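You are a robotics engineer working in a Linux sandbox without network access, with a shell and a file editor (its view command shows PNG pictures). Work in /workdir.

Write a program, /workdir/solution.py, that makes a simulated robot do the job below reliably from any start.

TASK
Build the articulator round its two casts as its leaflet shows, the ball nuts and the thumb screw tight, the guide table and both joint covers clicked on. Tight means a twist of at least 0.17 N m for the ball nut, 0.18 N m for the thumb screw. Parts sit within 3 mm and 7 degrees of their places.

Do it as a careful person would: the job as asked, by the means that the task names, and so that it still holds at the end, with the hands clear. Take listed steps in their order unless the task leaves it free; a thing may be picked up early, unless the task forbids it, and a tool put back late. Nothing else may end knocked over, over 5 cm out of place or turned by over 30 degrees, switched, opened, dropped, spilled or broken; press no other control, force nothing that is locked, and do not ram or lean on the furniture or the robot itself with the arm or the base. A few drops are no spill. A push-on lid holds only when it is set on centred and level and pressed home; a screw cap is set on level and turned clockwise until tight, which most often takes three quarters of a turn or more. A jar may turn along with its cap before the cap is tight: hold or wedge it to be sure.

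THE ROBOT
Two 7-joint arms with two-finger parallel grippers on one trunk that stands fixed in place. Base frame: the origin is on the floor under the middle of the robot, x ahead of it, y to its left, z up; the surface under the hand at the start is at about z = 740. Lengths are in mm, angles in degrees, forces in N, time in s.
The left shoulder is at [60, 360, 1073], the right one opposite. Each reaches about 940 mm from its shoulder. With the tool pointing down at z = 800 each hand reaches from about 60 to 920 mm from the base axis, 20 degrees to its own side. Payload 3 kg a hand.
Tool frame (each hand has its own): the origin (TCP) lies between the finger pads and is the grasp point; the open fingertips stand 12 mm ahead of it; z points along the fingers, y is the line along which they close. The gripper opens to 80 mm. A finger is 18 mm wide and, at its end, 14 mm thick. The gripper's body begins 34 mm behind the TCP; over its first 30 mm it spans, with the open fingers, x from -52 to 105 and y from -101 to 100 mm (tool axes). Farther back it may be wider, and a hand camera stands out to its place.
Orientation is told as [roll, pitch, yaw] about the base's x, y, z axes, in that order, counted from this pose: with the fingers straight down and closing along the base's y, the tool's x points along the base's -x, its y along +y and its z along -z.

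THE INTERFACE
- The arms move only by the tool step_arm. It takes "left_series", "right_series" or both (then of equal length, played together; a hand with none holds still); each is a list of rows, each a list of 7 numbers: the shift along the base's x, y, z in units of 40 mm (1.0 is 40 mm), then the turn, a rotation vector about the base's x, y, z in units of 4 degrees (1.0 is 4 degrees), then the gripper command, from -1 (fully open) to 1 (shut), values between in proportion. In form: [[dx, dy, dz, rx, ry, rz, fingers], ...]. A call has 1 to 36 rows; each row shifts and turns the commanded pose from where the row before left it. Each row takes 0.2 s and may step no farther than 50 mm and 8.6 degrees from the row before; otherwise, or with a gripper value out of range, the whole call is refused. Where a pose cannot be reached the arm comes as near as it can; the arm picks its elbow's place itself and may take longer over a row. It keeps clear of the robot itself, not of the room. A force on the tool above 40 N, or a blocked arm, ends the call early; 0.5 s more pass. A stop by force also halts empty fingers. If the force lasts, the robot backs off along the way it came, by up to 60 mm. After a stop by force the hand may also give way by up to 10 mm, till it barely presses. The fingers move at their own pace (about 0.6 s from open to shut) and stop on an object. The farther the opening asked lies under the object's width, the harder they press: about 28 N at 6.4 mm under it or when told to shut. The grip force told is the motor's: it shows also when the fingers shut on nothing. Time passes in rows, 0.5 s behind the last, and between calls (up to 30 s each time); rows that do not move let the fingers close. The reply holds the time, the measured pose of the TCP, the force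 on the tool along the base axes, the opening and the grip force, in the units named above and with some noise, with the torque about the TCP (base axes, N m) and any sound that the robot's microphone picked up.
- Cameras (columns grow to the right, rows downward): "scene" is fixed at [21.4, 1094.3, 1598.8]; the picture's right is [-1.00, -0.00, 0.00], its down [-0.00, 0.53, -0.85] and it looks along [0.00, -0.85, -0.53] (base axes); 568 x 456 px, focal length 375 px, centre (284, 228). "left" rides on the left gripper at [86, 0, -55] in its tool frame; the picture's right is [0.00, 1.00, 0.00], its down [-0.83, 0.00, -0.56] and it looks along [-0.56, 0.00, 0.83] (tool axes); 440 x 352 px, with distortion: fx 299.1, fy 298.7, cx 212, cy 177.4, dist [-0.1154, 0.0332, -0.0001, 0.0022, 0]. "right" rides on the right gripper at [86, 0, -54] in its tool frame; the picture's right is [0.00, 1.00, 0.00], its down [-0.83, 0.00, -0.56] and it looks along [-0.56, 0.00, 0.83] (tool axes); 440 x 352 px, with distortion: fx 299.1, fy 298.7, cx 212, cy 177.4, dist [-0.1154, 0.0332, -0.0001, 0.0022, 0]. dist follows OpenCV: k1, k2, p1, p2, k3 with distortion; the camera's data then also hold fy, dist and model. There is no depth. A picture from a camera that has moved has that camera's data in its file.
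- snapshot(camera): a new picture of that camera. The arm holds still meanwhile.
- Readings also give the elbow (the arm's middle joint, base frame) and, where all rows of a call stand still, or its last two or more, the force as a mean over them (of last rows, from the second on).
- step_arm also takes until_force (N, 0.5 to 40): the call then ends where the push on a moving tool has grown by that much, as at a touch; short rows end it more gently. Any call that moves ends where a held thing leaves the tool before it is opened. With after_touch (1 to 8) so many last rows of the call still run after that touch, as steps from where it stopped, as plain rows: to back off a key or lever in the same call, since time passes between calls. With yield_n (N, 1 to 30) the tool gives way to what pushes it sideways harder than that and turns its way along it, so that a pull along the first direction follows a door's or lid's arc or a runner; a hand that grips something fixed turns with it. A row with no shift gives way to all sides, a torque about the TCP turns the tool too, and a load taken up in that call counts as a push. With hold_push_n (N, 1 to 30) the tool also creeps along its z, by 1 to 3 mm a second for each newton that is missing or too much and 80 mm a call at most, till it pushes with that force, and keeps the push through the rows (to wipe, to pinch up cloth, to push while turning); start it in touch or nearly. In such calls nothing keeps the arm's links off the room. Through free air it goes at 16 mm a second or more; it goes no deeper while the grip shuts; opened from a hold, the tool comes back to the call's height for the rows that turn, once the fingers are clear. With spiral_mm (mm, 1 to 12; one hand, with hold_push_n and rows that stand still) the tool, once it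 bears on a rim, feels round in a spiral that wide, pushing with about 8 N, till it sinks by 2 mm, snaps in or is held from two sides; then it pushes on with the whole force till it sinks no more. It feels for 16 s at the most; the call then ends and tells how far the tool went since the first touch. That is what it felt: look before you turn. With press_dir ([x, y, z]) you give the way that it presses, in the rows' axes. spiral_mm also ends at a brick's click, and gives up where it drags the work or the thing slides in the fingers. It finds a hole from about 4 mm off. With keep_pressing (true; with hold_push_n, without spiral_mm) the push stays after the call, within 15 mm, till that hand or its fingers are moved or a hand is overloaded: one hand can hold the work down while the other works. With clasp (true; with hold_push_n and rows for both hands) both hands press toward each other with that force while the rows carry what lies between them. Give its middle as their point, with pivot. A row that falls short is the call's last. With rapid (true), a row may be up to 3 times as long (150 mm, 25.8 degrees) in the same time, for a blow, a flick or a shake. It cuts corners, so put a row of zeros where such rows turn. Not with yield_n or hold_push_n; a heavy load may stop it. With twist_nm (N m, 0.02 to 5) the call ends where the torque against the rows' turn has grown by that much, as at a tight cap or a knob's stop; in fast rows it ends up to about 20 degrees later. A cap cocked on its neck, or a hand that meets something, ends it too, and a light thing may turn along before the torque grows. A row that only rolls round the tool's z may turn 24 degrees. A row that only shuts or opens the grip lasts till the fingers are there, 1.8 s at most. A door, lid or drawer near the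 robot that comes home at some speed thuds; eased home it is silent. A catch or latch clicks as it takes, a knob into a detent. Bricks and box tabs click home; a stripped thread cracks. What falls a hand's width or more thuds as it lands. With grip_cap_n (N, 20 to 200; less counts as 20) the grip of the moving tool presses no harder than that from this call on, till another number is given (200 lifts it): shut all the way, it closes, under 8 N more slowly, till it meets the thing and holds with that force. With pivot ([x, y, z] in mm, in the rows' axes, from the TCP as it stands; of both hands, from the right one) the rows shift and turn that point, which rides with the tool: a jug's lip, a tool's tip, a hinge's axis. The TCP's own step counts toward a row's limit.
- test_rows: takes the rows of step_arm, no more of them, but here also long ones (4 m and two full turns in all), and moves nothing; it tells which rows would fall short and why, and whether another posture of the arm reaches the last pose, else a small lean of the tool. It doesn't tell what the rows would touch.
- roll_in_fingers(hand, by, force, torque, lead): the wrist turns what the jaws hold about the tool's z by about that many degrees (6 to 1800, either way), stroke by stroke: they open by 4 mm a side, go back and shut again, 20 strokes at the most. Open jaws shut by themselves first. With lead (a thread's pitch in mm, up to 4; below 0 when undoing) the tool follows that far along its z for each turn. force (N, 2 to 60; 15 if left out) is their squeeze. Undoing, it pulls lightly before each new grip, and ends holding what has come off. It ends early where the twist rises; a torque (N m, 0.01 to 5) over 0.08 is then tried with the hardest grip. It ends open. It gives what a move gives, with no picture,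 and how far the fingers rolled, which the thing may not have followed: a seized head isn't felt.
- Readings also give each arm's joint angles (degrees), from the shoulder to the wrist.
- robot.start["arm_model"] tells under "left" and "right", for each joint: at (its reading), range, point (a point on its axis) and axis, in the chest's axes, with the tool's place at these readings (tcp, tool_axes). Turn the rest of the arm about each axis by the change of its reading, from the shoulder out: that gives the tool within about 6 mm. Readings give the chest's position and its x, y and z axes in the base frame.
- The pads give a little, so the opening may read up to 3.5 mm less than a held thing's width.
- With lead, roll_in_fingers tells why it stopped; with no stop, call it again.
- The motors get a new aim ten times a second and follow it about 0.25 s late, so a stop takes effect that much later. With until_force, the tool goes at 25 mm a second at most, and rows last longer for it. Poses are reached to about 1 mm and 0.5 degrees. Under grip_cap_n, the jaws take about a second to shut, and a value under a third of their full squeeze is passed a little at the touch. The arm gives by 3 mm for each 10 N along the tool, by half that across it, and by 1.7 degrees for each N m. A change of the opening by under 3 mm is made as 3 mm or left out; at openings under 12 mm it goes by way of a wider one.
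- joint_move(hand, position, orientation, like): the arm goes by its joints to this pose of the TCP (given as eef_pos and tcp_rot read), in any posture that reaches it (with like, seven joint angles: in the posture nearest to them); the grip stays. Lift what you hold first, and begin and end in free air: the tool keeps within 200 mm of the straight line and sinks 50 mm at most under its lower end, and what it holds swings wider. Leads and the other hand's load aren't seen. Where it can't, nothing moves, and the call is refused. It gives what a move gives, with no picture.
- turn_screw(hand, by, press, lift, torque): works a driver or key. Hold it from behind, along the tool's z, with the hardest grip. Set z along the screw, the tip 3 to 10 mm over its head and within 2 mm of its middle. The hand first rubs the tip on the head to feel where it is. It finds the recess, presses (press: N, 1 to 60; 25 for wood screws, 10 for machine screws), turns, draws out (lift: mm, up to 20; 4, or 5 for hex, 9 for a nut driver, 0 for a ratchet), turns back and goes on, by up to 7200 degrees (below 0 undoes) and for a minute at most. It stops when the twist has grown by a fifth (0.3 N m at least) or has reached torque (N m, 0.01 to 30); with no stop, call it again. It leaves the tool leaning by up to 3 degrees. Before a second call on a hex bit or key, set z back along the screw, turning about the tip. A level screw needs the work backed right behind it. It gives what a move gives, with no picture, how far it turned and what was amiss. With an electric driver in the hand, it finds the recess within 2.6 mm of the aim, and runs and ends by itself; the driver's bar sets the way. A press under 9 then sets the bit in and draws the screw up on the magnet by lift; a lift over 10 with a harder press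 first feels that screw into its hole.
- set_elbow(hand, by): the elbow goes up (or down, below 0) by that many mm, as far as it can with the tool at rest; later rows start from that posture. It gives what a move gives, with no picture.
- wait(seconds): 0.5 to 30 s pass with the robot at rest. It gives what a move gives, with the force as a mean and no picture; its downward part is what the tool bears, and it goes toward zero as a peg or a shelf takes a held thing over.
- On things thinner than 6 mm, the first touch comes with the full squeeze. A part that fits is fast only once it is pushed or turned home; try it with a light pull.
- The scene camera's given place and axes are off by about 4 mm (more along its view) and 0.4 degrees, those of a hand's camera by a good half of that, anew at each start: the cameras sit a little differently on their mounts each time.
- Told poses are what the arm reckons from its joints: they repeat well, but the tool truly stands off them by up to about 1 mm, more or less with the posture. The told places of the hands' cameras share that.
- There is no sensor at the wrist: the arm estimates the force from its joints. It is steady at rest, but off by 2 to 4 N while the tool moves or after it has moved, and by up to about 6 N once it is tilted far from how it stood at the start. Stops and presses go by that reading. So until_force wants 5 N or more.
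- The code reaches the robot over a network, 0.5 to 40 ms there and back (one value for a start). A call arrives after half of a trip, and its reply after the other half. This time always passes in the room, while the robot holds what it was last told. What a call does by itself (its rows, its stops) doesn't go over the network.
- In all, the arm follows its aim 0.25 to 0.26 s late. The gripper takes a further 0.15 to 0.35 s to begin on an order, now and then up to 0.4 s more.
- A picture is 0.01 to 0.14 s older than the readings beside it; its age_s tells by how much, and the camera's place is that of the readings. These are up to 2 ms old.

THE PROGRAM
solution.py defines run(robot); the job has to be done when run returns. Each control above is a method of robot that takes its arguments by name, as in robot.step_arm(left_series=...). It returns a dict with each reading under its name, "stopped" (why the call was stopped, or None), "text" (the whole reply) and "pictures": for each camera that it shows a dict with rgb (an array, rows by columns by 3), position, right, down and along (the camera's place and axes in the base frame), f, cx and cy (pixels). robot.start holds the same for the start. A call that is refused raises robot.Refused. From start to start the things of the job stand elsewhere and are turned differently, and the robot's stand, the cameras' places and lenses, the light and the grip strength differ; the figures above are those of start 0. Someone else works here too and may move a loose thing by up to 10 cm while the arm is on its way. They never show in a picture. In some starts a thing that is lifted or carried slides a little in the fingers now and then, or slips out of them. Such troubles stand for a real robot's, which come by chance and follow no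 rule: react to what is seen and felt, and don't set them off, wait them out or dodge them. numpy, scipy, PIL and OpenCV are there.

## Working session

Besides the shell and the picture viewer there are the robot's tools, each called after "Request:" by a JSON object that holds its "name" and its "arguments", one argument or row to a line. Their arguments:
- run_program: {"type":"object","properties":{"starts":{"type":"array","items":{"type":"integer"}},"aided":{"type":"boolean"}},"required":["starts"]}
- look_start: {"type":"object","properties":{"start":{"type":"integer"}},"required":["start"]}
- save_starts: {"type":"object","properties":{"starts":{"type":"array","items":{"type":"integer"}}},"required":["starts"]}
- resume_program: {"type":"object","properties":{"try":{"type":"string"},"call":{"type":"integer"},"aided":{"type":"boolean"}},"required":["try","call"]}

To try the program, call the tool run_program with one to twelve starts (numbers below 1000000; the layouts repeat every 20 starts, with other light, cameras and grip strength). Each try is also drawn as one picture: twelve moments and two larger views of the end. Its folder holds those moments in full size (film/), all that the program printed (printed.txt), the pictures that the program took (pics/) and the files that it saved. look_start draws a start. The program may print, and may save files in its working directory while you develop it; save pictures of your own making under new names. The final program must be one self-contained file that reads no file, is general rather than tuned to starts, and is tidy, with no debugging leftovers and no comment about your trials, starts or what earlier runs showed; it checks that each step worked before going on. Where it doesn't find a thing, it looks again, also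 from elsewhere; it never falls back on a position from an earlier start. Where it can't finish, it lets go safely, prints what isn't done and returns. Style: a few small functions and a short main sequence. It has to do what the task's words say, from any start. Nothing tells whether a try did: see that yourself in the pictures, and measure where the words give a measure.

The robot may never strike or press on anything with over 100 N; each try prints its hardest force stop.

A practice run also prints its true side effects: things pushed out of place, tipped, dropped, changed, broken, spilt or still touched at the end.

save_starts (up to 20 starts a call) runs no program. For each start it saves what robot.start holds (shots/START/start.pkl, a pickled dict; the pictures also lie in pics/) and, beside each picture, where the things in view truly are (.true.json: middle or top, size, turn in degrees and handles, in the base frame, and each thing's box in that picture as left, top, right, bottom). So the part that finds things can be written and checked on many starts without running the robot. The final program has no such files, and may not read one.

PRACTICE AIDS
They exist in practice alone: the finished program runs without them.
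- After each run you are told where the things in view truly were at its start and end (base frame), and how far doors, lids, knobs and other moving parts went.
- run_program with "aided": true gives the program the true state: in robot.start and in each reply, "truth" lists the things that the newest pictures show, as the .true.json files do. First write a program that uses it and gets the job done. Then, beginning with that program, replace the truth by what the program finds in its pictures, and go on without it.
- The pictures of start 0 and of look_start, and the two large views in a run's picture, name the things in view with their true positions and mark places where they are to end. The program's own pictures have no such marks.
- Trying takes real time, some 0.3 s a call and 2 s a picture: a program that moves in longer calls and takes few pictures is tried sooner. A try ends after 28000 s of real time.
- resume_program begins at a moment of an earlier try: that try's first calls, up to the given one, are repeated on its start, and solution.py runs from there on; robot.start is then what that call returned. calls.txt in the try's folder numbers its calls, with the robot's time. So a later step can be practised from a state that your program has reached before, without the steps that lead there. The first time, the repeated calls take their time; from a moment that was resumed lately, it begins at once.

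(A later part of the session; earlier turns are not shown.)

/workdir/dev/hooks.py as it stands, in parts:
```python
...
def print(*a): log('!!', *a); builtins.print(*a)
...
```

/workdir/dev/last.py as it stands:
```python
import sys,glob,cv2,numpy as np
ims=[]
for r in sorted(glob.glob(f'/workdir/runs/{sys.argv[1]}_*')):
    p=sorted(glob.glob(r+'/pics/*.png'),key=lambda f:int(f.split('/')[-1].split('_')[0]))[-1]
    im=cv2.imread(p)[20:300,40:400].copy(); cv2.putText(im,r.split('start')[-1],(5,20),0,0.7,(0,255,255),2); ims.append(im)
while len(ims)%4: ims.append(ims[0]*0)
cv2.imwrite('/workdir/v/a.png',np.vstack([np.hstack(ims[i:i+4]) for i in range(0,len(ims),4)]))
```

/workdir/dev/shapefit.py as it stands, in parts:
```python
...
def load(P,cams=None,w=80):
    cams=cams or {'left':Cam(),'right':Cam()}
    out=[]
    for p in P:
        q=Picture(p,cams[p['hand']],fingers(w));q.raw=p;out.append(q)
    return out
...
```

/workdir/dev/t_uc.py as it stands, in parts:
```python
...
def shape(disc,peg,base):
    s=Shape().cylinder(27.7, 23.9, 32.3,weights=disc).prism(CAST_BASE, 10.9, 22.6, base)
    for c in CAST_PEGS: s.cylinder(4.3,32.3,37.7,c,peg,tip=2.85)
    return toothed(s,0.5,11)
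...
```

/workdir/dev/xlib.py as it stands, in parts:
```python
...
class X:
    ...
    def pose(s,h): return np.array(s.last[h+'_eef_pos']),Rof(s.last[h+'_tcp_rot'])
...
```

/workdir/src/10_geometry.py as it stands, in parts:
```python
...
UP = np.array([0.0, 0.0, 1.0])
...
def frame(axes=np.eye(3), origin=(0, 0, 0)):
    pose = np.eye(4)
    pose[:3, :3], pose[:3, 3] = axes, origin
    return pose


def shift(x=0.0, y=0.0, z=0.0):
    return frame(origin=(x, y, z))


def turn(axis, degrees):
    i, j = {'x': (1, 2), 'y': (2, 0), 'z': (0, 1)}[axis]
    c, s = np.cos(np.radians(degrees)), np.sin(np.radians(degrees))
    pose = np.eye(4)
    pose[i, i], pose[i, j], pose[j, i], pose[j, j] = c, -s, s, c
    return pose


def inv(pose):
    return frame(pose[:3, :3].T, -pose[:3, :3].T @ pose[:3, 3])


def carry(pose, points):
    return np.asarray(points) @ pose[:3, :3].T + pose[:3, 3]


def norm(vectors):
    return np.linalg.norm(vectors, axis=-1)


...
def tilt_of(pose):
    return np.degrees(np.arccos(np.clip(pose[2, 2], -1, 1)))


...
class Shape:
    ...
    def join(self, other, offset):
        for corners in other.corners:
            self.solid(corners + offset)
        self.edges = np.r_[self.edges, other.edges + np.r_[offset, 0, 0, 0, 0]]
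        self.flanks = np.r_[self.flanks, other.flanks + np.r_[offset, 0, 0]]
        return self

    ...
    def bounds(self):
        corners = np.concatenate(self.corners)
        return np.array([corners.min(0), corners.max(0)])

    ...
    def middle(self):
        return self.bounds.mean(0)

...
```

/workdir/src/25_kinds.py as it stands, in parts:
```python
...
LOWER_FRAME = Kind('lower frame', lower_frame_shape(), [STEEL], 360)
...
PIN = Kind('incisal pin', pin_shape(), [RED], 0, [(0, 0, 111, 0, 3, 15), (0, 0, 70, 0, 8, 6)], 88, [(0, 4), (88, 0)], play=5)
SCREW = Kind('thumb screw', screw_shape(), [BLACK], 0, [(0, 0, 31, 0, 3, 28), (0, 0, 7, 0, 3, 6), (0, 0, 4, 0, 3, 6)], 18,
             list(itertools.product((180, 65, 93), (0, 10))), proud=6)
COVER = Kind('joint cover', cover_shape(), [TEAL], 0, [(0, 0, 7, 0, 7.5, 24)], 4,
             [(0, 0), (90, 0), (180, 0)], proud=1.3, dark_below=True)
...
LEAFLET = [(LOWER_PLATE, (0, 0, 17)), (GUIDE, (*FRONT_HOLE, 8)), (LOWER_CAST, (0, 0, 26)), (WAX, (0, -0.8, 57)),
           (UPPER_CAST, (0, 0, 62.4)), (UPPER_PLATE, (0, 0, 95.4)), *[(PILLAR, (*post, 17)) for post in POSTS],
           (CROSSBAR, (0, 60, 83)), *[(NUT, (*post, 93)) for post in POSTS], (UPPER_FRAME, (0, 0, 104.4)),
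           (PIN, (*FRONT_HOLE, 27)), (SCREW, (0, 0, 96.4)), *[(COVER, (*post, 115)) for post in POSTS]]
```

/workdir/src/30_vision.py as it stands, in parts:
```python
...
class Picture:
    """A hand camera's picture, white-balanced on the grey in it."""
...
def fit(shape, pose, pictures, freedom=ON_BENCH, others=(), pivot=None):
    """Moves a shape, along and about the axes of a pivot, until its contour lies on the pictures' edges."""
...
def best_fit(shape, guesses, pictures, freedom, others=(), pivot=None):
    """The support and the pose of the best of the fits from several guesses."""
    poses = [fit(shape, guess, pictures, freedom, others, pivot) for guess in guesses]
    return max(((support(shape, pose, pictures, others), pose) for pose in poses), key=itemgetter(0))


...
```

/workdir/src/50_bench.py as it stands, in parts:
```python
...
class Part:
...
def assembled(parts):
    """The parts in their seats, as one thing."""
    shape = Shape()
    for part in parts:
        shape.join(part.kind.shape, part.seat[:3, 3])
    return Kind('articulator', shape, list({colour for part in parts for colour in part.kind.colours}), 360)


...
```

View /workdir/v/a.png

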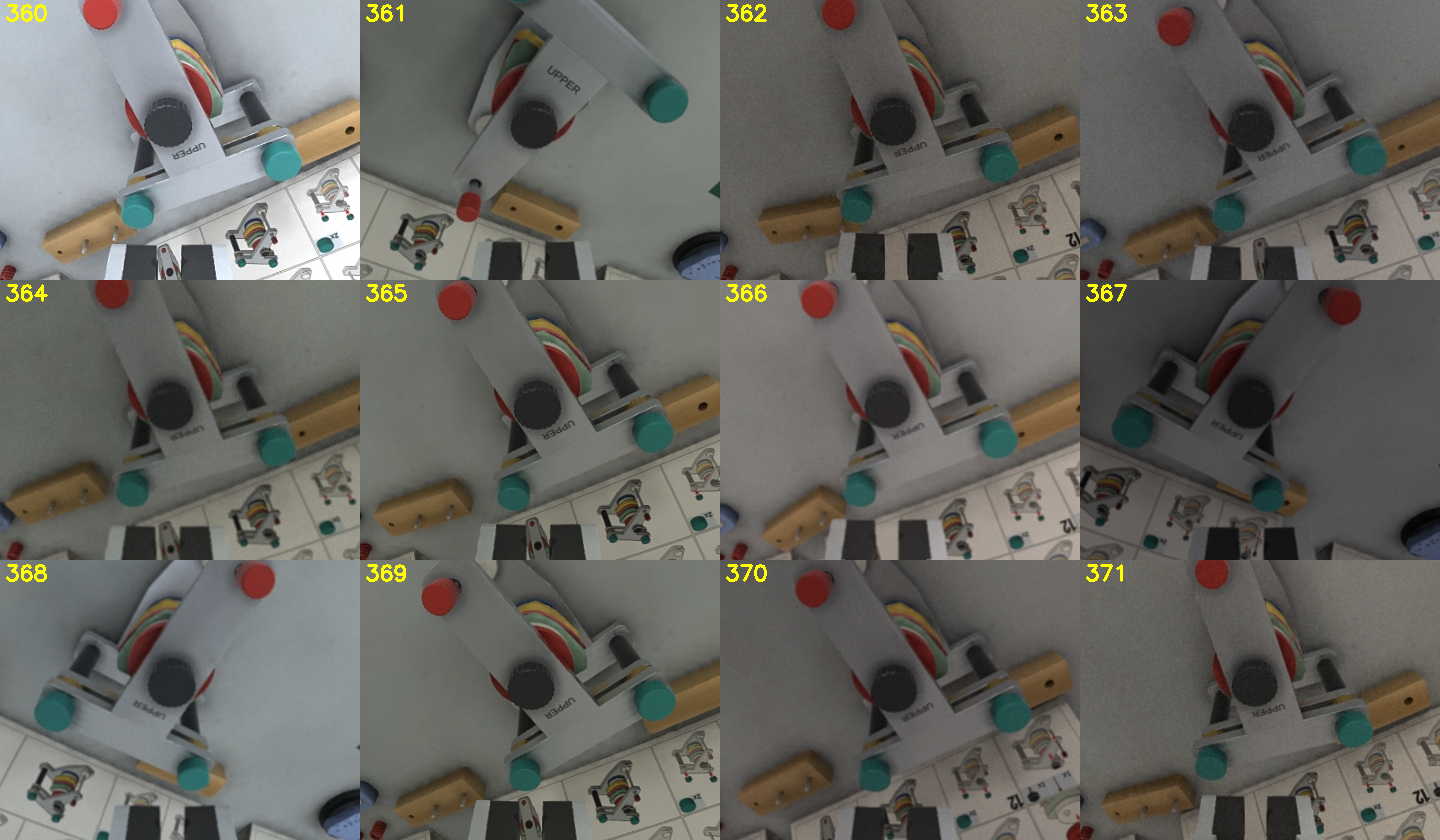

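```bash
cd /workdir; cat > dev/ends053.txt <<'E'
360 F 580 -136 -95|P 652 -86 790|P 643 -197 790|X 648 -142 828 -95|B 588 -137 764 85|L 587 -137 783 -95|W 585 -137 801 -96|U 586 -137 821 -96|R 586 -137 840 -97|T 581 -136 849 -95|I 515 -130 827|N 642 -196 845|N 652 -87 845|G 516 -130 758|S 586 -137 854|C 652 -87 862
361 F 580 13 83|L 574 15 783 83|W 575 15 801 83|U 574 15 821 82|R 573 15 840 -99|T 579 13 849 82|I 644 4 827|G 644 5 758|S 573 15 854|C 505 -33 862|C 520 77 862
362 F 575 -71 -98|L 582 -73 783 -99|U 582 -74 821 -100|R 582 -74 840 80|T 576 -72 849 -98|N 633 -135 845|G 511 -62 758|S 582 -74 854|C 634 -136 862|C 650 -27 862
363 F 576 -71 -90|P 643 -16 790|L 583 -72 783 -91|W 582 -72 801 -92|U 583 -72 821 -93|R 584 -72 840 85|T 577 -72 849 -90|N 643 -127 845|G 511 -71 758|S 584 -72 854|C 644 -127 862|C 644 -17 862
364 F 577 -50 -98|P 651 -5 790|P 636 -114 790|X 643 -59 828 -98|L 585 -51 783 -98|U 584 -52 821 -98|T 578 -50 849 -98|I 513 -41 827|N 636 -114 845|G 513 -41 758|S 585 -52 854|C 651 -5 862|C 636 -114 862
365 F 690 -77 -90|P 756 -21 790|P 758 -131 790|X 757 -76 828 -89|B 697 -76 764 -90|L 697 -76 783 -90|W 697 -76 801 -90|U 697 -77 821 -89|R 699 -77 840 90|T 691 -77 849 -89|I 625 -78 827|N 758 -131 845|G 625 -77 758|S 699 -77 854|C 757 -22 862|C 758 -132 862
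366 F 573 -101 -94|L 581 -102 783 -94|W 579 -102 801 -94|U 579 -102 821 -94|R 580 -102 840 -94|T 574 -101 849 -94|N 637 -161 845|S 580 -102 854|C 644 -51 862|C 636 -160 862
367 F 579 -37 -94|P 651 13 790|P 642 -97 790|X 646 -42 828 -95|B 587 -38 764 85|L 586 -38 783 -93|W 585 -39 801 -94|U 585 -39 821 -94|R 586 -39 840 -96|T 579 -37 849 -94|I 514 -33 827|N 642 -97 845|N 650 13 845|G 515 -33 758|S 586 -39 854|C 642 -97 862
368 F 577 11 -91|P 645 64 790|P 643 -45 790|X 644 9 828 -91|B 585 10 764 -91|L 584 10 783 -90|W 583 9 801 -90|U 583 10 821 -90|R 584 9 840 -90|T 578 10 849 -91|I 512 11 827|N 645 65 845|N 643 -45 845|G 512 12 758|S 584 9 854|C 643 -46 862
369 F 576 -202 -81|P 635 -138 790|P 651 -247 790|U 583 -202 821 -85|R 583 -203 840 94|T 577 -203 849 -81|I 512 -212 827|N 651 -246 845|G 512 -212 758|S 583 -203 854|C 635 -138 862|C 651 -247 862
370 F 602 -69 -88|P 667 -12 790|X 669 -66 828 -88|B 609 -68 764 -89|L 609 -68 783 -89|W 609 -69 801 -89|U 609 -70 821 -89|R 610 -70 840 89|T 603 -69 849 -88|I 537 -72 827|N 671 -122 845|G 537 -71 758|S 610 -70 854|C 671 -122 862
371 F 576 -61 -102|P 654 -20 790|P 632 -129 790|X 642 -74 828 -102|L 583 -63 783 -102|U 583 -63 821 -103|R 584 -63 840 -105|T 578 -61 849 -102|I 513 -47 827|N 631 -129 845|G 513 -48 758|S 584 -63 854|C 631 -129 862|C 654 -21 862
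E
(OMP_NUM_THREADS=1 python3 dev/t_end.py 053 dev/ends053.txt | cut -d'|' -f1,2 > v/e1.txt &  OMP_NUM_THREADS=1 python3 dev/t_end2.py 053 dev/ends053.txt > v/e2.txt; wait); cat v/e1.txt v/e2.txt; grep -c . runs/053_start360/printed.txt; md5sum solution.py runs/053_start371/solution.py
```

```text
360 worst 1.7 wax bite | yaw 2.0 red plate 
361 worst 2.0 wax bite | yaw 2.0 red plate 
362 worst 2.2 upper cast | yaw 2.0 upper cast 
363 worst 1.5 thumb screw | yaw 5.0 red plate 
364 worst 1.6 lower cast | yaw 0.0 upper frame 
365 worst 1.9 thumb screw | yaw 1.0 upper frame 
366 worst 1.6 lower cast | yaw 0.0 wax bite 
367 worst 1.7 wax bite | yaw 2.0 red plate 
368 worst 2.1 thumb screw | yaw 1.0 wax bite 
369 worst 2.3 thumb screw | yaw 5.0 red plate 
370 worst 1.7 thumb screw | yaw 3.0 red plate 
371 worst 1.6 pillar | yaw 3.0 red plate 
360 pin [-0.5  0.3 -0.5] 0.55 screw [ 0.5 -0.4 -1. ] 0.62 cover [ 0.  -0.1 -0.2] 0.69 cover [-0.1  0.2 -0.5] 0.66
361 pin [-0.1 -1.4 -0.7] 0.70 screw [ 0.6 -0.7 -1.1] 0.61 cover [ 0.2 -0.1  0.1] 0.68 cover [-0.1 -0.2 -0.1] 0.67
362 pin [1.  1.6 2.4] 0.48 screw [ 0.7 -0.1 -0.7] 0.59 cover [-0.1 -0.  -0.3] 0.71 cover [-0.   0.2 -0.3] 0.61
363 pin [-0.1  0.7 -0.8] 0.64 screw [ 0.6  0.4 -1.1] 0.62 cover [-0.2 -0.2 -0.3] 0.66 cover [-0.   0.  -0.2] 0.59
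364 pin [-1.5 -0.7 -0.3] 0.68 screw [ 0.5  0.7 -1.3] 0.60 cover [-0.3  0.1 -0.5] 0.65 cover [ 0.1 -0.1 -0.4] 0.55
365 pin [-0.  -0.9  0.1] 0.70 screw [-0.2  0.2 -0.6] 0.66 cover [ 0.1 -0.6 -0.1] 0.69 cover [ 0.1 -0.1  0.1] 0.65
366 pin [ 0.4  0.1 -0. ] 0.63 screw [ 0.5 -0.  -1. ] 0.58 cover [-0.2  0.1 -0.3] 0.65 cover [-0.1  0.2 -0.7] 0.56
367 pin [-0.6 -1.2  0.1] 0.67 screw [ 0.9 -0.2 -1.1] 0.59 cover [-0.2 -0.1 -0.3] 0.64 cover [ 0.1  0.  -0.7] 0.61
368 pin [-0.7 -0.2  1.2] 0.69 screw [ 0.5 -0.6 -0.4] 0.54 cover [-0.   0.3 -0.8] 0.63 cover [-0.1 -0.2 -0. ] 0.57
369 pin [-0.4 -0.2 -0.7] 0.56 screw [ 0.7 -0.5 -1.2] 0.63 cover [-0.  -0.1 -0.4] 0.72 cover [ 0.1  0.1 -0.6] 0.66
370 pin [-0.1 -0.6 -0.6] 0.61 screw [ 0.5  0.3 -1.1] 0.60 cover [-0.3 -0.1 -0.7] 0.66 cover [-0.1 -0.1 -0.1] 0.61
371 pin [-1.6  1.2 -0.9] 0.55 screw [ 0.5  0.4 -1.2] 0.66 cover [-0.2  0.1 -0.2] 0.70 cover [-0.  -0.2 -0.3] 0.63
2
9454c4d2f7d14047bd90b652a591c941  solution.py
9454c4d2f7d14047bd90b652a591c941  runs/053_start371/solution.py
```

```bash
cd /workdir; cat > dev/t_362.py <<'E'
import sys,glob,json
sys.path.insert(0,'/workdir'); from solution import *
np.set_printoptions(suppress=True,precision=1,linewidth=200)
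def files(s): return [f for f in sorted(glob.glob(f'/workdir/runs/053_start{s}/pics/*.png'),key=lambda f:int(f.split('/')[-1].split('_')[0])) if 'scene' not in f]
def meta(f): return json.load(open(f[:-3]+'json'))
def pic(f):
    d=meta(f); d['rgb']=cv2.imread(f)[...,::-1]
    return Picture(d,frame(Rotation.from_matrix(np.c_[d['right'],d['down'],d['along']]).as_matrix(),d['position']),np.eye(4),None)
base=shift(575,-71,740)@turn('z',-98)@shift(*-LOWER_FRAME.shape.middle[:2])
high=[f for f in files(362) if meta(f)['position'][2]>1015 and norm(np.array(meta(f)['position'][:2])-(575,-71))<130][-8:]
sh=assembled(tuple([Part(LOWER_FRAME,np.eye(4))]+[Part(k,shift(*q)) for k,q in LEAFLET if k not in (PIN,COVER)])).shape
P=[pic(f) for f in high]; print([f.split('/')[-1] for f in high])
for p in P:
    g=[shift(*p.pose[:3,:3]@(a,b,0))@base for a in (-6,-3,0,3,6) for b in (-6,-3,0,3,6)]
    m,seen=best_fit(sh,g,[p],(9,9,9,1,1,2)); seen=fit(sh,seen,[p],(9,9,9,1,1,2)); p.pose=base@inv(seen)@p.pose
p0=base@shift(*LEAFLET[12][1]); top=UP*PIN.shape.bounds[1,2]; oth=[(k.shape,base@shift(*q)) for k,q in LEAFLET if k not in (PIN,SCREW,COVER)]
for Q in [P[i:i+2] for i in range(0,8,2)]+[P]:
    m,p=best_fit(PIN.shape,[shift(a,b,c)@p0 for a in (-2,0,2) for b in (-2,0,2) for c in (0,3)],Q,(9,9,9,1,1,.01),oth,pivot=p0@shift(*top))
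    print('head',carry(inv(p0)@p,top)-top,'tilt %.1f merit %.2f'%(tilt_of(p),m))
out=[]
for f in files(371):
    d=meta(f); n=int(f.split('/')[-1].split('_')[0])
    if n>230 and 890<d['position'][2]<1005: out.append(f"{n}{f.split('_')[-1][0]}:z{d['position'][2]:.1f},h{np.degrees(np.arctan2(d['along'][1],d['along'][0])):.0f}")
print(' '.join(out[:125]))
E
OMP_NUM_THREADS=1 python3 dev/t_362.py
```

```text
['577_left.png', '579_left.png', '705_left.png', '707_left.png', '738_left.png', '740_left.png', '772_right.png', '774_right.png']
head [-0.  -0.2  0.1] tilt 0.6 merit 0.73
head [-2.2  1.8  0.8] tilt 0.8 merit 0.67
head [-2.   1.6  1.3] tilt 0.6 merit 0.63
head [-0.1  1.   0.6] tilt 0.9 merit 0.47
head [-2.   1.8  1.3] tilt 1.2 merit 0.45
233r:z987.3,h69 235r:z987.2,h-30 239l:z986.2,h30 241l:z985.8,h-70 250l:z921.9,h-84 257l:z985.8,h-70 259l:z986.3,h30 268l:z922.7,h-84 273l:z906.8,h146 281l:z905.6,h147 290l:z906.1,h146 298l:z905.8,h146 307l:z905.0,h146 315l:z904.0,h146 324l:z903.7,h146 332l:z903.0,h146 340l:z902.5,h6 342l:z902.1,h-6 344l:z901.9,h-18 346l:z902.0,h-30 348l:z901.9,h-42 350l:z902.1,h-54 352l:z902.1,h-66 354l:z902.0,h-78 356l:z901.8,h-90 358l:z902.1,h-101 361l:z902.1,h-113 363l:z901.8,h-120 365l:z900.8,h-127 367l:z900.5,h-135 369l:z899.8,h-142 377l:z900.7,h49 379l:z899.7,h42 381l:z899.8,h35 389l:z902.1,h50 391l:z900.7,h43 398l:z986.3,h30 400l:z986.0,h-70 405r:z987.0,h-30 407r:z987.3,h70 409r:z967.9,h74 411r:z903.4,h74 413r:z903.6,h74 416r:z902.1,h62 418r:z901.6,h55 420r:z902.0,h48 429r:z902.8,h-157 431r:z901.3,h-164 439r:z902.4,h-156 441r:z901.4,h-164 446r:z999.5,h70 448r:z998.9,h-30 458r:z925.2,h65 463r:z907.2,h-67 471r:z906.4,h-67 479r:z905.9,h-67 488r:z905.1,h-67 496r:z904.5,h-67 504r:z904.2,h-68 512r:z902.8,h-67 521r:z901.0,h-67 529r:z902.8,h156 531r:z903.0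,h144 533r:z902.9,h132 535r:z902.7,h120 537r:z902.7,h108 539r:z902.7,h96 541r:z902.4,h84 543r:z902.1,h72 545r:z901.7,h65 547r:z900.6,h59 549r:z899.9,h51 557r:z902.1,h-164 559r:z901.9,h-171 561r:z900.5,h-179 570r:z902.0,h-164 572r:z901.4,h-171 574r:z900.7,h-178 579r:z999.6,h70 581r:z999.3,h-30 589r:z938.2,h-11 596r:z999.8,h-30 599r:z999.8,h70 601r:z979.1,h43 603r:z913.5,h43 605r:z913.7,h43 629r:z892.7,h60 638l:z956.7,h-60 640l:z956.8,h-60 649l:z955.3,h-87 654l:z931.8,h142 662l:z932.2,h142 670l:z932.3,h44 672l:z932.0,h37 674l:z931.5,h141 683l:z930.7,h141 691l:z930.7,h44 693l:z930.5,h37 695l:z930.2,h141 703l:z928.7,h141 711l:z928.6,h141 719l:z927.9,h141 728l:z926.9,h3 730l:z926.9,h-9 732l:z926.8,h-21 734l:z926.6,h-33 736l:z926.6,h-45 738l:z926.4,h-57 740l:z926.4,h-69 742l:z926.4,h-81 744l:z926.3,h-93 746l:z926.5,h-104 748l:z926.4,h-111 750l:z926.3,h-118 752l:z926.3,h-125 754l:z926.5,h-132 756l:z926.3,h-139 771l:z940.2,h-72 804l:z938.9,h-86
```

```bash
cd /workdir; md5sum solution.py
```

```text
9454c4d2f7d14047bd90b652a591c941  solution.py
```

Request:
{"name": "run_program", "arguments": {
  "starts": [372,373,374,375,376,377,378,379]
}}

```text
start 372: the program ran to its end; ended at 1323 s after 724 calls; force stops 0; side effects: none; picture: runs/054_start372/film.png
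truly, at the start (base frame, mm): lower articulator frame middle [572.0, -176.0, 791.0], turned -94.0 degrees; articulator pillar middle [701.0, -383.0, 799.0], turned -91.0 degrees; articulator pillar middle [700.0, -433.0, 799.0], turned -91.0 degrees; articulator crossbar middle [676.0, -11.0, 745.0], turned -87.0 degrees; lower mounting plate middle [498.0, -323.0, 747.0], turned -57.0 degrees; mounted lower cast middle [599.0, -313.0, 757.0], turned 91.0 degrees; wax bite record middle [727.0, -208.0, 744.0], turned -155.0 degrees; mounted upper cast middle [532.0, -459.0, 759.0], turned -10.0 degrees; upper mounting plate middle [358.0, -314.0, 745.0], turned -143.0 degrees; upper articulator frame middle [547.0, -10.0, 745.0], turned -90.0 degrees; incisal pin middle [699.0, -481.0, 804.0], turned -91.0 degrees; ball nut middle [406.0, 84.0, 752.0], turned 10.0 degrees; ball nut middle [689.0, -310.0, 752.0], turned 71.0 degrees; incisal guide table middle [690.0, 70.0, 749.0], turned 75.0 degrees; thumb screw middle [553.0, 143.0, 758.0], turned -175.0 degrees; joint cover middle [371.0, 10.0, 747.0], turned -132.0 degrees
truly, at the end (base frame, mm): lower articulator frame middle [573.0, -174.0, 791.0], turned -97.0 degrees; articulator pillar middle [646.0, -127.0, 790.0], turned -70.0 degrees; articulator crossbar middle [640.0, -181.0, 828.0], turned -97.0 degrees; mounted upper cast middle [580.0, -175.0, 821.0], turned -98.0 degrees; upper mounting plate middle [580.0, -175.0, 840.0], turned -100.0 degrees; upper articulator frame middle [574.0, -174.0, 849.0], turned -97.0 degrees; ball nut middle [646.0, -127.0, 845.0], turned -26.0 degrees; ball nut middle [633.0, -236.0, 845.0], turned 38.0 degrees; incisal guide table middle [509.0, -166.0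, 758.0], turned 38.0 degrees; thumb screw middle [580.0, -175.0, 854.0], turned 66.0 degrees; joint cover middle [646.0, -128.0, 862.0], turned -156.0 degrees; joint cover middle [633.0, -237.0, 862.0], turned 26.0 degrees; lower flask half middle [495.0, -653.0, 755.0], turned -90.0 degrees; bridge mould middle [495.0, -550.0, 753.0], turned -90.0 degrees; lower flask half middle [582.0, -653.0, 755.0], turned -90.0 degrees; bridge mould middle [582.0, -550.0, 753.0], turned -90.0 degrees
Thumb screw: the thumb screw is not where it lay.
The articulator is built.

start 373: the program ran to its end; ended at 1371 s after 775 calls; force stops 0; side effects: none; picture: runs/054_start373/film.png
truly, at the start (base frame, mm): lower articulator frame middle [672.0, 4.0, 791.0], turned -85.0 degrees; articulator pillar middle [822.0, -150.0, 799.0], turned -90.0 degrees; articulator pillar middle [822.0, -200.0, 799.0], turned -90.0 degrees; articulator crossbar middle [776.0, 194.0, 745.0], turned -89.0 degrees; lower mounting plate middle [595.0, -172.0, 747.0], turned -87.0 degrees; mounted lower cast middle [681.0, -140.0, 757.0], turned -95.0 degrees; wax bite record middle [822.0, -58.0, 744.0], turned -93.0 degrees; mounted upper cast middle [682.0, -229.0, 759.0], turned -94.0 degrees; upper mounting plate middle [484.0, -173.0, 745.0], turned 84.0 degrees; upper articulator frame middle [603.0, 232.0, 745.0], turned -52.0 degrees; incisal pin middle [822.0, -249.0, 804.0], turned -90.0 degrees; ball nut middle [523.0, 24.0, 752.0], turned -116.0 degrees; ball nut middle [584.0, -241.0, 752.0], turned -102.0 degrees; incisal guide table middle [771.0, 195.0, 759.0], turned -57.0 degrees; thumb screw middle [782.0, -192.0, 758.0], turned -35.0 degrees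; joint cover middle [823.0, 250.0, 747.0], turned -119.0 degrees
truly, at the end (base frame, mm): lower articulator frame middle [673.0, 6.0, 791.0], turned -85.0 degrees; articulator pillar middle [744.0, -43.0, 790.0], turned -14.0 degrees; articulator pillar middle [735.0, 66.0, 790.0], turned -71.0 degrees; articulator crossbar middle [740.0, 11.0, 828.0], turned -85.0 degrees; lower mounting plate middle [680.0, 6.0, 764.0], turned -85.0 degrees; mounted lower cast middle [680.0, 6.0, 783.0], turned -86.0 degrees; wax bite record middle [680.0, 6.0, 801.0], turned -85.0 degrees; mounted upper cast middle [681.0, 6.0, 821.0], turned -83.0 degrees; upper mounting plate middle [682.0, 6.0, 840.0], turned 97.0 degrees; upper articulator frame middle [674.0, 6.0, 849.0], turned -85.0 degrees; incisal pin middle [609.0, 0.0, 827.0], turned -58.0 degrees; ball nut middle [745.0, -43.0, 845.0], turned -147.0 degrees; ball nut middle [735.0, 66.0, 845.0], turned -88.0 degrees; incisal guide table middle [608.0, 0.0, 758.0], turned -30.0 degrees; thumb screw middle [682.0, 6.0, 854.0], turned -8.0 degrees; joint cover middle [736.0, 66.0, 862.0], turned -162.0 degrees
Upper frame: the hand met something on its way.
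The articulator is built.

start 374: the program ran to its end; ended at 1313 s after 765 calls; force stops 0; side effects: none; picture: runs/054_start374/film.png
truly, at the start (base frame, mm): lower articulator frame middle [668.0, -34.0, 791.0], turned -90.0 degrees; articulator pillar middle [837.0, -212.0, 799.0], turned -90.0 degrees; articulator pillar middle [837.0, -262.0, 799.0], turned -90.0 degrees; articulator crossbar middle [770.0, 145.0, 745.0], turned -90.0 degrees; lower mounting plate middle [516.0, -153.0, 747.0], turned 1.0 degrees; mounted lower cast middle [537.0, 51.0, 757.0], turned 96.0 degrees; wax bite record middle [657.0, -187.0, 744.0], turned -137.0 degrees; mounted upper cast middle [729.0, -292.0, 759.0], turned -78.0 degrees; upper mounting plate middle [489.0, -251.0, 745.0], turned 92.0 degrees; upper articulator frame middle [647.0, 185.0, 745.0], turned -92.0 degrees; incisal pin middle [838.0, -311.0, 804.0], turned -90.0 degrees; ball nut middle [844.0, 202.0, 752.0], turned -32.0 degrees; ball nut middle [809.0, -70.0, 752.0], turned 55.0 degrees; incisal guide table middle [744.0, 109.0, 749.0], turned -44.0 degrees; thumb screw middle [720.0, 226.0, 764.0], turned 133.0 degrees; joint cover middle [811.0, 147.0, 747.0], turned 3.0 degrees
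truly, at the end (base frame, mm): lower articulator frame middle [670.0, -29.0, 791.0], turned -94.0 degrees; articulator pillar middle [734.0, -88.0, 790.0], turned -139.0 degrees; articulator pillar middle [742.0, 21.0, 790.0], turned -70.0 degrees; articulator crossbar middle [738.0, -33.0, 828.0], turned -94.0 degrees; lower mounting plate middle [678.0, -29.0, 764.0], turned 86.0 degrees; mounted lower cast middle [678.0, -29.0, 783.0], turned -94.0 degrees; wax bite record middle [677.0, -29.0, 801.0], turned -93.0 degrees; mounted upper cast middle [678.0, -30.0, 821.0], turned -93.0 degrees; upper mounting plate middle [679.0, -30.0, 840.0], turned 85.0 degrees; upper articulator frame middle [672.0, -29.0, 849.0], turned -94.0 degrees; incisal pin middle [606.0, -24.0, 827.0], turned -72.0 degrees; ball nut middle [734.0, -88.0, 845.0], turned -148.0 degrees; ball nut middle [741.0, 22.0, 845.0], turned -40.0 degrees; incisal guide table middle [606.0, -24.0, 758.0], turned -26.0 degrees; thumb screw middle [679.0, -30.0, 854.0], turned -82.0 degrees; joint cover middle [742.0, 21.0, 862.0], turned -27.0 degrees
Ball nut: the ball nut is not where it lay.
The articulator is built.

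start 375: the program ran to its end; ended at 1227 s after 756 calls; force stops 0; side effects: none; picture: runs/054_start375/film.png
truly, at the start (base frame, mm): lower articulator frame middle [643.0, -119.0, 791.0], turned -89.0 degrees; articulator pillar middle [759.0, -327.0, 799.0], turned -83.0 degrees; articulator pillar middle [765.0, -377.0, 799.0], turned -83.0 degrees; articulator crossbar middle [719.0, 68.0, 745.0], turned -92.0 degrees; lower mounting plate middle [372.0, -199.0, 747.0], turned -47.0 degrees; mounted lower cast middle [669.0, -249.0, 757.0], turned 112.0 degrees; wax bite record middle [775.0, -227.0, 744.0], turned -83.0 degrees; mounted upper cast middle [643.0, -374.0, 759.0], turned 173.0 degrees; upper mounting plate middle [555.0, -354.0, 745.0], turned 90.0 degrees; upper articulator frame middle [603.0, 57.0, 745.0], turned -87.0 degrees; incisal pin middle [771.0, -425.0, 804.0], turned -83.0 degrees; ball nut middle [474.0, 110.0, 752.0], turned -162.0 degrees; ball nut middle [516.0, -63.0, 752.0], turned 3.0 degrees; incisal guide table middle [759.0, -139.0, 749.0], turned 177.0 degrees; thumb screw middle [469.0, -192.0, 758.0], turned -147.0 degrees; joint cover middle [485.0, -1.0, 747.0], turned 101.0 degrees
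truly, at the end (base frame, mm): lower articulator frame middle [645.0, -114.0, 791.0], turned -93.0 degrees; articulator pillar middle [715.0, -63.0, 790.0], turned -60.0 degrees; articulator pillar middle [709.0, -172.0, 790.0], turned -42.0 degrees; articulator crossbar middle [712.0, -118.0, 828.0], turned -93.0 degrees; lower mounting plate middle [652.0, -115.0, 764.0], turned -93.0 degrees; mounted lower cast middle [652.0, -116.0, 783.0], turned -93.0 degrees; wax bite record middle [650.0, -116.0, 801.0], turned -93.0 degrees; mounted upper cast middle [651.0, -115.0, 821.0], turned -95.0 degrees; upper mounting plate middle [652.0, -115.0, 840.0], turned 84.0 degrees; upper articulator frame middle [646.0, -114.0, 849.0], turned -93.0 degrees; incisal pin middle [580.0, -111.0, 827.0], turned -53.0 degrees; ball nut middle [709.0, -173.0, 845.0], turned -20.0 degrees; incisal guide table middle [580.0, -111.0, 758.0], turned -137.0 degrees; thumb screw middle [652.0, -115.0, 854.0], turned 178.0 degrees; joint cover middle [709.0, -172.0, 862.0], turned 99.0 degrees; lower flask half middle [545.0, -603.0, 755.0], turned -90.0 degrees
Upper cast: it does not sit in its place.
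The articulator is built.

start 376: the program ran to its end; ended at 1252 s after 703 calls; force stops 0; side effects: none; picture: runs/054_start376/film.png
truly, at the start (base frame, mm): lower articulator frame middle [608.0, -165.0, 791.0], turned -89.0 degrees; articulator pillar middle [718.0, -387.0, 799.0], turned -91.0 degrees; articulator pillar middle [717.0, -437.0, 799.0], turned -91.0 degrees; articulator crossbar middle [670.0, -5.0, 745.0], turned -90.0 degrees; lower mounting plate middle [372.0, -296.0, 747.0], turned 125.0 degrees; mounted lower cast middle [562.0, -331.0, 757.0], turned -91.0 degrees; wax bite record middle [730.0, -311.0, 744.0], turned -89.0 degrees; mounted upper cast middle [393.0, -191.0, 759.0], turned 149.0 degrees; upper mounting plate middle [483.0, -447.0, 745.0], turned -23.0 degrees; upper articulator frame middle [547.0, -10.0, 745.0], turned -90.0 degrees; incisal pin middle [715.0, -486.0, 804.0], turned -91.0 degrees; ball nut middle [722.0, 45.0, 752.0], turned 15.0 degrees; ball nut middle [470.0, -226.0, 752.0], turned -99.0 degrees; incisal guide table middle [658.0, -333.0, 749.0], turned 133.0 degrees; thumb screw middle [630.0, -450.0, 758.0], turned -51.0 degrees; joint cover middle [384.0, 8.0, 747.0], turned 138.0 degrees
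truly, at the end (base frame, mm): lower articulator frame middle [607.0, -168.0, 791.0], turned -90.0 degrees; articulator pillar middle [674.0, -112.0, 790.0], turned -66.0 degrees; articulator pillar middle [675.0, -222.0, 790.0], turned -42.0 degrees; articulator crossbar middle [675.0, -167.0, 828.0], turned 90.0 degrees; lower mounting plate middle [615.0, -168.0, 764.0], turned 90.0 degrees; mounted lower cast middle [614.0, -168.0, 783.0], turned -91.0 degrees; wax bite record middle [614.0, -168.0, 801.0], turned -91.0 degrees; mounted upper cast middle [615.0, -169.0, 821.0], turned -91.0 degrees; upper mounting plate middle [616.0, -169.0, 840.0], turned 88.0 degrees; upper articulator frame middle [609.0, -168.0, 849.0], turned -89.0 degrees; incisal pin middle [543.0, -169.0, 827.0], turned -69.0 degrees; ball nut middle [675.0, -112.0, 845.0], turned 50.0 degrees; ball nut middle [675.0, -222.0, 845.0], turned -103.0 degrees; incisal guide table middle [543.0, -168.0, 758.0], turned 99.0 degrees; thumb screw middle [616.0, -169.0, 854.0], turned -29.0 degrees; joint cover middle [675.0, -112.0, 862.0], turned -139.0 degrees
Guide table: it lies otherwise than it seemed.
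The articulator is built.

start 377: the program ran to its end; ended at 1299 s after 716 calls; force stops 0; side effects: none; picture: runs/054_start377/film.png
truly, at the start (base frame, mm): lower articulator frame middle [628.0, -142.0, 791.0], turned -72.0 degrees; articulator pillar middle [764.0, -323.0, 799.0], turned -84.0 degrees; articulator pillar middle [769.0, -373.0, 799.0], turned -84.0 degrees; articulator crossbar middle [720.0, 45.0, 745.0], turned -90.0 degrees; lower mounting plate middle [656.0, -314.0, 747.0], turned 139.0 degrees; mounted lower cast middle [470.0, -170.0, 757.0], turned 94.0 degrees; wax bite record middle [777.0, -230.0, 744.0], turned -89.0 degrees; mounted upper cast middle [353.0, -275.0, 759.0], turned -161.0 degrees; upper mounting plate middle [518.0, -311.0, 745.0], turned -71.0 degrees; upper articulator frame middle [594.0, 69.0, 745.0], turned -79.0 degrees; incisal pin middle [774.0, -421.0, 804.0], turned -84.0 degrees; ball nut middle [344.0, -28.0, 752.0], turned 64.0 degrees; ball nut middle [497.0, -79.0, 752.0], turned -11.0 degrees; incisal guide table middle [773.0, 93.0, 749.0], turned 155.0 degrees; thumb screw middle [458.0, -67.0, 758.0], turned -93.0 degrees; joint cover middle [776.0, -138.0, 747.0], turned -72.0 degrees
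truly, at the end (base frame, mm): lower articulator frame middle [619.0, -133.0, 791.0], turned -79.0 degrees; articulator pillar middle [675.0, -66.0, 790.0], turned -81.0 degrees; articulator crossbar middle [685.0, -120.0, 828.0], turned -78.0 degrees; lower mounting plate middle [627.0, -132.0, 764.0], turned 101.0 degrees; mounted lower cast middle [627.0, -132.0, 783.0], turned -79.0 degrees; wax bite record middle [626.0, -133.0, 801.0], turned -78.0 degrees; mounted upper cast middle [626.0, -132.0, 821.0], turned -79.0 degrees; upper mounting plate middle [627.0, -133.0, 840.0], turned -79.0 degrees; upper articulator frame middle [621.0, -134.0, 849.0], turned -79.0 degrees; incisal pin middle [556.0, -147.0, 827.0], turned -53.0 degrees; ball nut middle [675.0, -66.0, 845.0], turned 60.0 degrees; ball nut middle [696.0, -174.0, 845.0], turned -97.0 degrees; incisal guide table middle [556.0, -146.0, 758.0], turned 39.0 degrees; thumb screw middle [627.0, -133.0, 854.0], turned 142.0 degrees; joint cover middle [675.0, -67.0, 862.0], turned 1.0 degrees; joint cover middle [697.0, -175.0, 862.0], turned -67.0 degrees
The articulator is built.

start 378: the program ran to its end; ended at 1127 s after 720 calls; force stops 0; side effects: none; picture: runs/054_start378/film.png
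truly, at the start (base frame, mm): lower articulator frame middle [629.0, -159.0, 791.0], turned 94.0 degrees; articulator pillar middle [766.0, -309.0, 799.0], turned -84.0 degrees; articulator pillar middle [771.0, -359.0, 799.0], turned -84.0 degrees; articulator crossbar middle [710.0, 83.0, 745.0], turned -88.0 degrees; lower mounting plate middle [477.0, -302.0, 747.0], turned -154.0 degrees; mounted lower cast middle [677.0, -303.0, 757.0], turned 160.0 degrees; wax bite record middle [767.0, -195.0, 744.0], turned -100.0 degrees; mounted upper cast middle [651.0, -408.0, 759.0], turned 111.0 degrees; upper mounting plate middle [447.0, -413.0, 745.0], turned -139.0 degrees; upper articulator frame middle [575.0, 23.0, 745.0], turned 94.0 degrees; incisal pin middle [776.0, -407.0, 804.0], turned -84.0 degrees; ball nut middle [801.0, 82.0, 752.0], turned -90.0 degrees; ball nut middle [562.0, -269.0, 752.0], turned 175.0 degrees; incisal guide table middle [440.0, -71.0, 749.0], turned -64.0 degrees; thumb screw middle [576.0, 128.0, 758.0], turned -16.0 degrees; joint cover middle [493.0, -134.0, 747.0], turned -43.0 degrees
truly, at the end (base frame, mm): lower articulator frame middle [631.0, -164.0, 791.0], turned 91.0 degrees; articulator pillar middle [564.0, -220.0, 790.0], turned -72.0 degrees; wax bite record middle [625.0, -164.0, 801.0], turned 91.0 degrees; mounted upper cast middle [624.0, -163.0, 821.0], turned 92.0 degrees; upper mounting plate middle [624.0, -163.0, 840.0], turned -88.0 degrees; upper articulator frame middle [631.0, -164.0, 849.0], turned 91.0 degrees; incisal pin middle [696.0, -163.0, 827.0], turned -62.0 degrees; ball nut middle [564.0, -220.0, 845.0], turned -76.0 degrees; thumb screw middle [624.0, -163.0, 854.0], turned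 37.0 degrees; joint cover middle [565.0, -220.0, 862.0], turned -110.0 degrees; lower flask half middle [545.0, -603.0, 755.0], turned -90.0 degrees; bridge mould middle [545.0, -500.0, 753.0], turned -90.0 degrees; flask clamp base middle [600.0, -755.0, 771.0], turned -90.0 degrees; lower flask half middle [632.0, -603.0, 755.0], turned -90.0 degrees; bridge mould middle [632.0, -500.0, 753.0], turned -90.0 degrees
The articulator is built.

start 379: the program ran to its end; ended at 1279 s after 768 calls; force stops 0; side effects: none; picture: runs/054_start379/film.png
truly, at the start (base frame, mm): lower articulator frame middle [677.0, -121.0, 791.0], turned -88.0 degrees; articulator pillar middle [840.0, -344.0, 799.0], turned -88.0 degrees; articulator pillar middle [841.0, -394.0, 799.0], turned -88.0 degrees; articulator crossbar middle [773.0, 39.0, 745.0], turned -86.0 degrees; lower mounting plate middle [675.0, -265.0, 747.0], turned -11.0 degrees; mounted lower cast middle [516.0, -114.0, 757.0], turned -87.0 degrees; wax bite record middle [820.0, -248.0, 744.0], turned 168.0 degrees; mounted upper cast middle [641.0, -408.0, 759.0], turned 108.0 degrees; upper mounting plate middle [746.0, -377.0, 745.0], turned -37.0 degrees; upper articulator frame middle [648.0, 40.0, 745.0], turned -90.0 degrees; incisal pin middle [842.0, -443.0, 804.0], turned -88.0 degrees; ball nut middle [832.0, 110.0, 752.0], turned 77.0 degrees; ball nut middle [570.0, -237.0, 752.0], turned -99.0 degrees; incisal guide table middle [648.0, 50.0, 760.0], turned -27.0 degrees; thumb screw middle [870.0, -159.0, 758.0], turned -7.0 degrees; joint cover middle [571.0, -303.0, 747.0], turned -62.0 degrees
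truly, at the end (base frame, mm): lower articulator frame middle [674.0, -112.0, 791.0], turned -95.0 degrees; articulator pillar middle [736.0, -173.0, 790.0], turned -44.0 degrees; articulator pillar middle [746.0, -64.0, 790.0], turned -102.0 degrees; articulator crossbar middle [741.0, -118.0, 828.0], turned -95.0 degrees; lower mounting plate middle [682.0, -113.0, 764.0], turned 84.0 degrees; mounted lower cast middle [681.0, -113.0, 783.0], turned -96.0 degrees; wax bite record middle [680.0, -113.0, 801.0], turned -97.0 degrees; mounted upper cast middle [681.0, -114.0, 821.0], turned -96.0 degrees; upper mounting plate middle [681.0, -114.0, 840.0], turned 83.0 degrees; upper articulator frame middle [675.0, -113.0, 849.0], turned -95.0 degrees; incisal pin middle [610.0, -106.0, 827.0], turned -119.0 degrees; ball nut middle [736.0, -173.0, 845.0], turned 4.0 degrees; ball nut middle [746.0, -64.0, 845.0], turned -108.0 degrees; incisal guide table middle [610.0, -107.0, 758.0], turned -13.0 degrees; thumb screw middle [681.0, -114.0, 854.0], turned -8.0 degrees; joint cover middle [736.0, -174.0, 862.0], turned -150.0 degrees
Upper frame: it does not come to rest in its place.
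The articulator is built.
```

```bash
cd /workdir; cat > dev/ends054.txt <<'E'
372 F 573 -174 -97|P 646 -127 790|X 640 -181 828 -97|U 580 -175 821 -98|R 580 -175 840 -100|T 574 -174 849 -97|N 646 -127 845|N 633 -236 845|G 509 -166 758|S 580 -175 854|C 646 -128 862|C 633 -237 862
373 F 673 6 -85|P 744 -43 790|P 735 66 790|X 740 11 828 -85|B 680 6 764 -85|L 680 6 783 -86|W 680 6 801 -85|U 681 6 821 -83|R 682 6 840 97|T 674 6 849 -85|I 609 0 827|N 745 -43 845|N 735 66 845|G 608 0 758|S 682 6 854|C 736 66 862
374 F 670 -29 -94|P 734 -88 790|P 742 21 790|X 738 -33 828 -94|B 678 -29 764 86|L 678 -29 783 -94|W 677 -29 801 -93|U 678 -30 821 -93|R 679 -30 840 85|T 672 -29 849 -94|I 606 -24 827|N 734 -88 845|N 741 22 845|G 606 -24 758|S 679 -30 854|C 742 21 862
375 F 645 -114 -93|P 715 -63 790|P 709 -172 790|X 712 -118 828 -93|B 652 -115 764 -93|L 652 -116 783 -93|W 650 -116 801 -93|U 651 -115 821 -95|R 652 -115 840 84|T 646 -114 849 -93|I 580 -111 827|N 709 -173 845|G 580 -111 758|S 652 -115 854|C 709 -172 862
376 F 607 -168 -90|P 674 -112 790|P 675 -222 790|X 675 -167 828 90|B 615 -168 764 90|L 614 -168 783 -91|W 614 -168 801 -91|U 615 -169 821 -91|R 616 -169 840 88|T 609 -168 849 -89|I 543 -169 827|N 675 -112 845|N 675 -222 845|G 543 -168 758|S 616 -169 854|C 675 -112 862
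377 F 619 -133 -79|P 675 -66 790|X 685 -120 828 -78|B 627 -132 764 101|L 627 -132 783 -79|W 626 -133 801 -78|U 626 -132 821 -79|R 627 -133 840 -79|T 621 -134 849 -79|I 556 -147 827|N 675 -66 845|N 696 -174 845|G 556 -146 758|S 627 -133 854|C 675 -67 862|C 697 -175 862
378 F 631 -164 91|P 564 -220 790|W 625 -164 801 91|U 624 -163 821 92|R 624 -163 840 -88|T 631 -164 849 91|I 696 -163 827|N 564 -220 845|S 624 -163 854|C 565 -220 862
379 F 674 -112 -95|P 736 -173 790|P 746 -64 790|X 741 -118 828 -95|B 682 -113 764 84|L 681 -113 783 -96|W 680 -113 801 -97|U 681 -114 821 -96|R 681 -114 840 83|T 675 -113 849 -95|I 610 -106 827|N 736 -173 845|N 746 -64 845|G 610 -107 758|S 681 -114 854|C 736 -174 862
E
(OMP_NUM_THREADS=1 python3 dev/t_end.py 054 dev/ends054.txt | cut -d'|' -f1,2 > v/e1.txt &  OMP_NUM_THREADS=1 python3 dev/t_end2.py 054 dev/ends054.txt > v/e2.txt; wait); cat v/e1.txt v/e2.txt; python3 dev/last.py 054; md5sum solution.py; grep -nE "open\(|pickle|truth|/workdir|DEV" solution.py
```

```text
372 worst 1.2 crossbar | yaw 3.0 red plate 
373 worst 2.0 thumb screw | yaw 2.0 upper cast 
374 worst 1.9 thumb screw | yaw 1.0 wax bite 
375 worst 2.3 wax bite | yaw 3.0 red plate 
376 worst 2.1 thumb screw | yaw 2.0 red plate 
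377 worst 1.9 upper frame | yaw 1.0 wax bite 
378 worst 1.5 thumb screw | yaw 1.0 upper cast 
379 worst 1.6 upper cast | yaw 2.0 wax bite 
372 pin [0.  0.2 0.1] 0.68 screw [ 0.1  0.1 -0.8] 0.56 cover [-0.1 -0.  -0.4] 0.66 cover [ 0.1 -0.2 -0.1] 0.58
373 pin [ 1.2  0.1 -0.5] 0.64 screw [ 0.3  0.6 -1.3] 0.57 cover [-0.2 -0.2 -0.3] 0.63 cover [-0.   0.  -0.5] 0.55
374 pin [-1.4  0.8 -0.1] 0.65 screw [ 0.4  0.3 -0.7] 0.67 cover [-0.1  0.1 -0.3] 0.71 cover [ 0.1 -0.3 -0.1] 0.66
375 pin [ 0.5 -0.2 -0.5] 0.68 screw [ 0.8 -0.2 -1.1] 0.66 cover [-0.4  0.3 -0.5] 0.72 cover [-0.1 -0.  -0.4] 0.67
376 pin [ 0.7 -0.9 -0.6] 0.60 screw [ 0.6  0.2 -1.2] 0.62 cover [-0.1 -0.2 -0.4] 0.71 cover [-0.2  0.1 -0.2] 0.63
377 pin [ 0.9  0.6 -0.4] 0.58 screw [ 0.4  0.3 -1.1] 0.59 cover [-0.1 -0.2 -0.4] 0.67 cover [-0.   0.1 -0.4] 0.60
378 pin [-1.4 -0.6  0.5] 0.70 screw [ 0.4  0.  -0.7] 0.65 cover [-0.1 -0.2 -0.4] 0.68 cover [-0.4 -0.2  0.4] 0.69
379 pin [ 1.4 -0.8 -0.1] 0.59 screw [ 0.6  0.1 -0.9] 0.62 cover [-0.1 -0.1 -0.4] 0.70 cover [-0.  -0.  -0.2] 0.64
9454c4d2f7d14047bd90b652a591c941  solution.py
```

View /workdir/v/a.png

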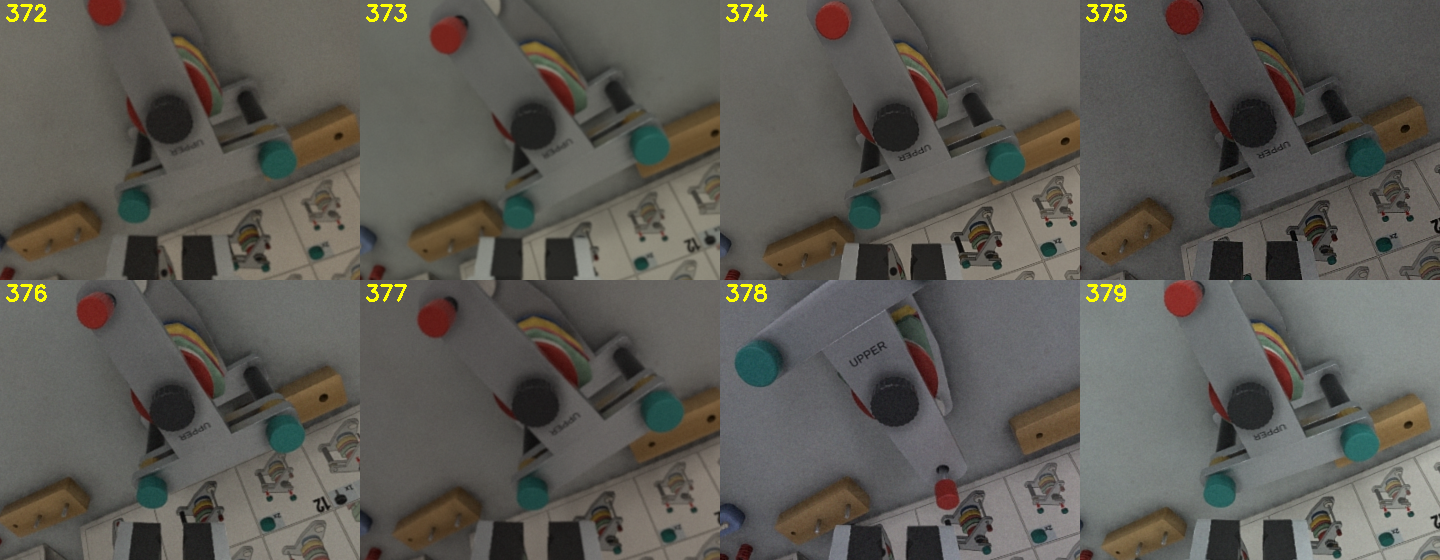

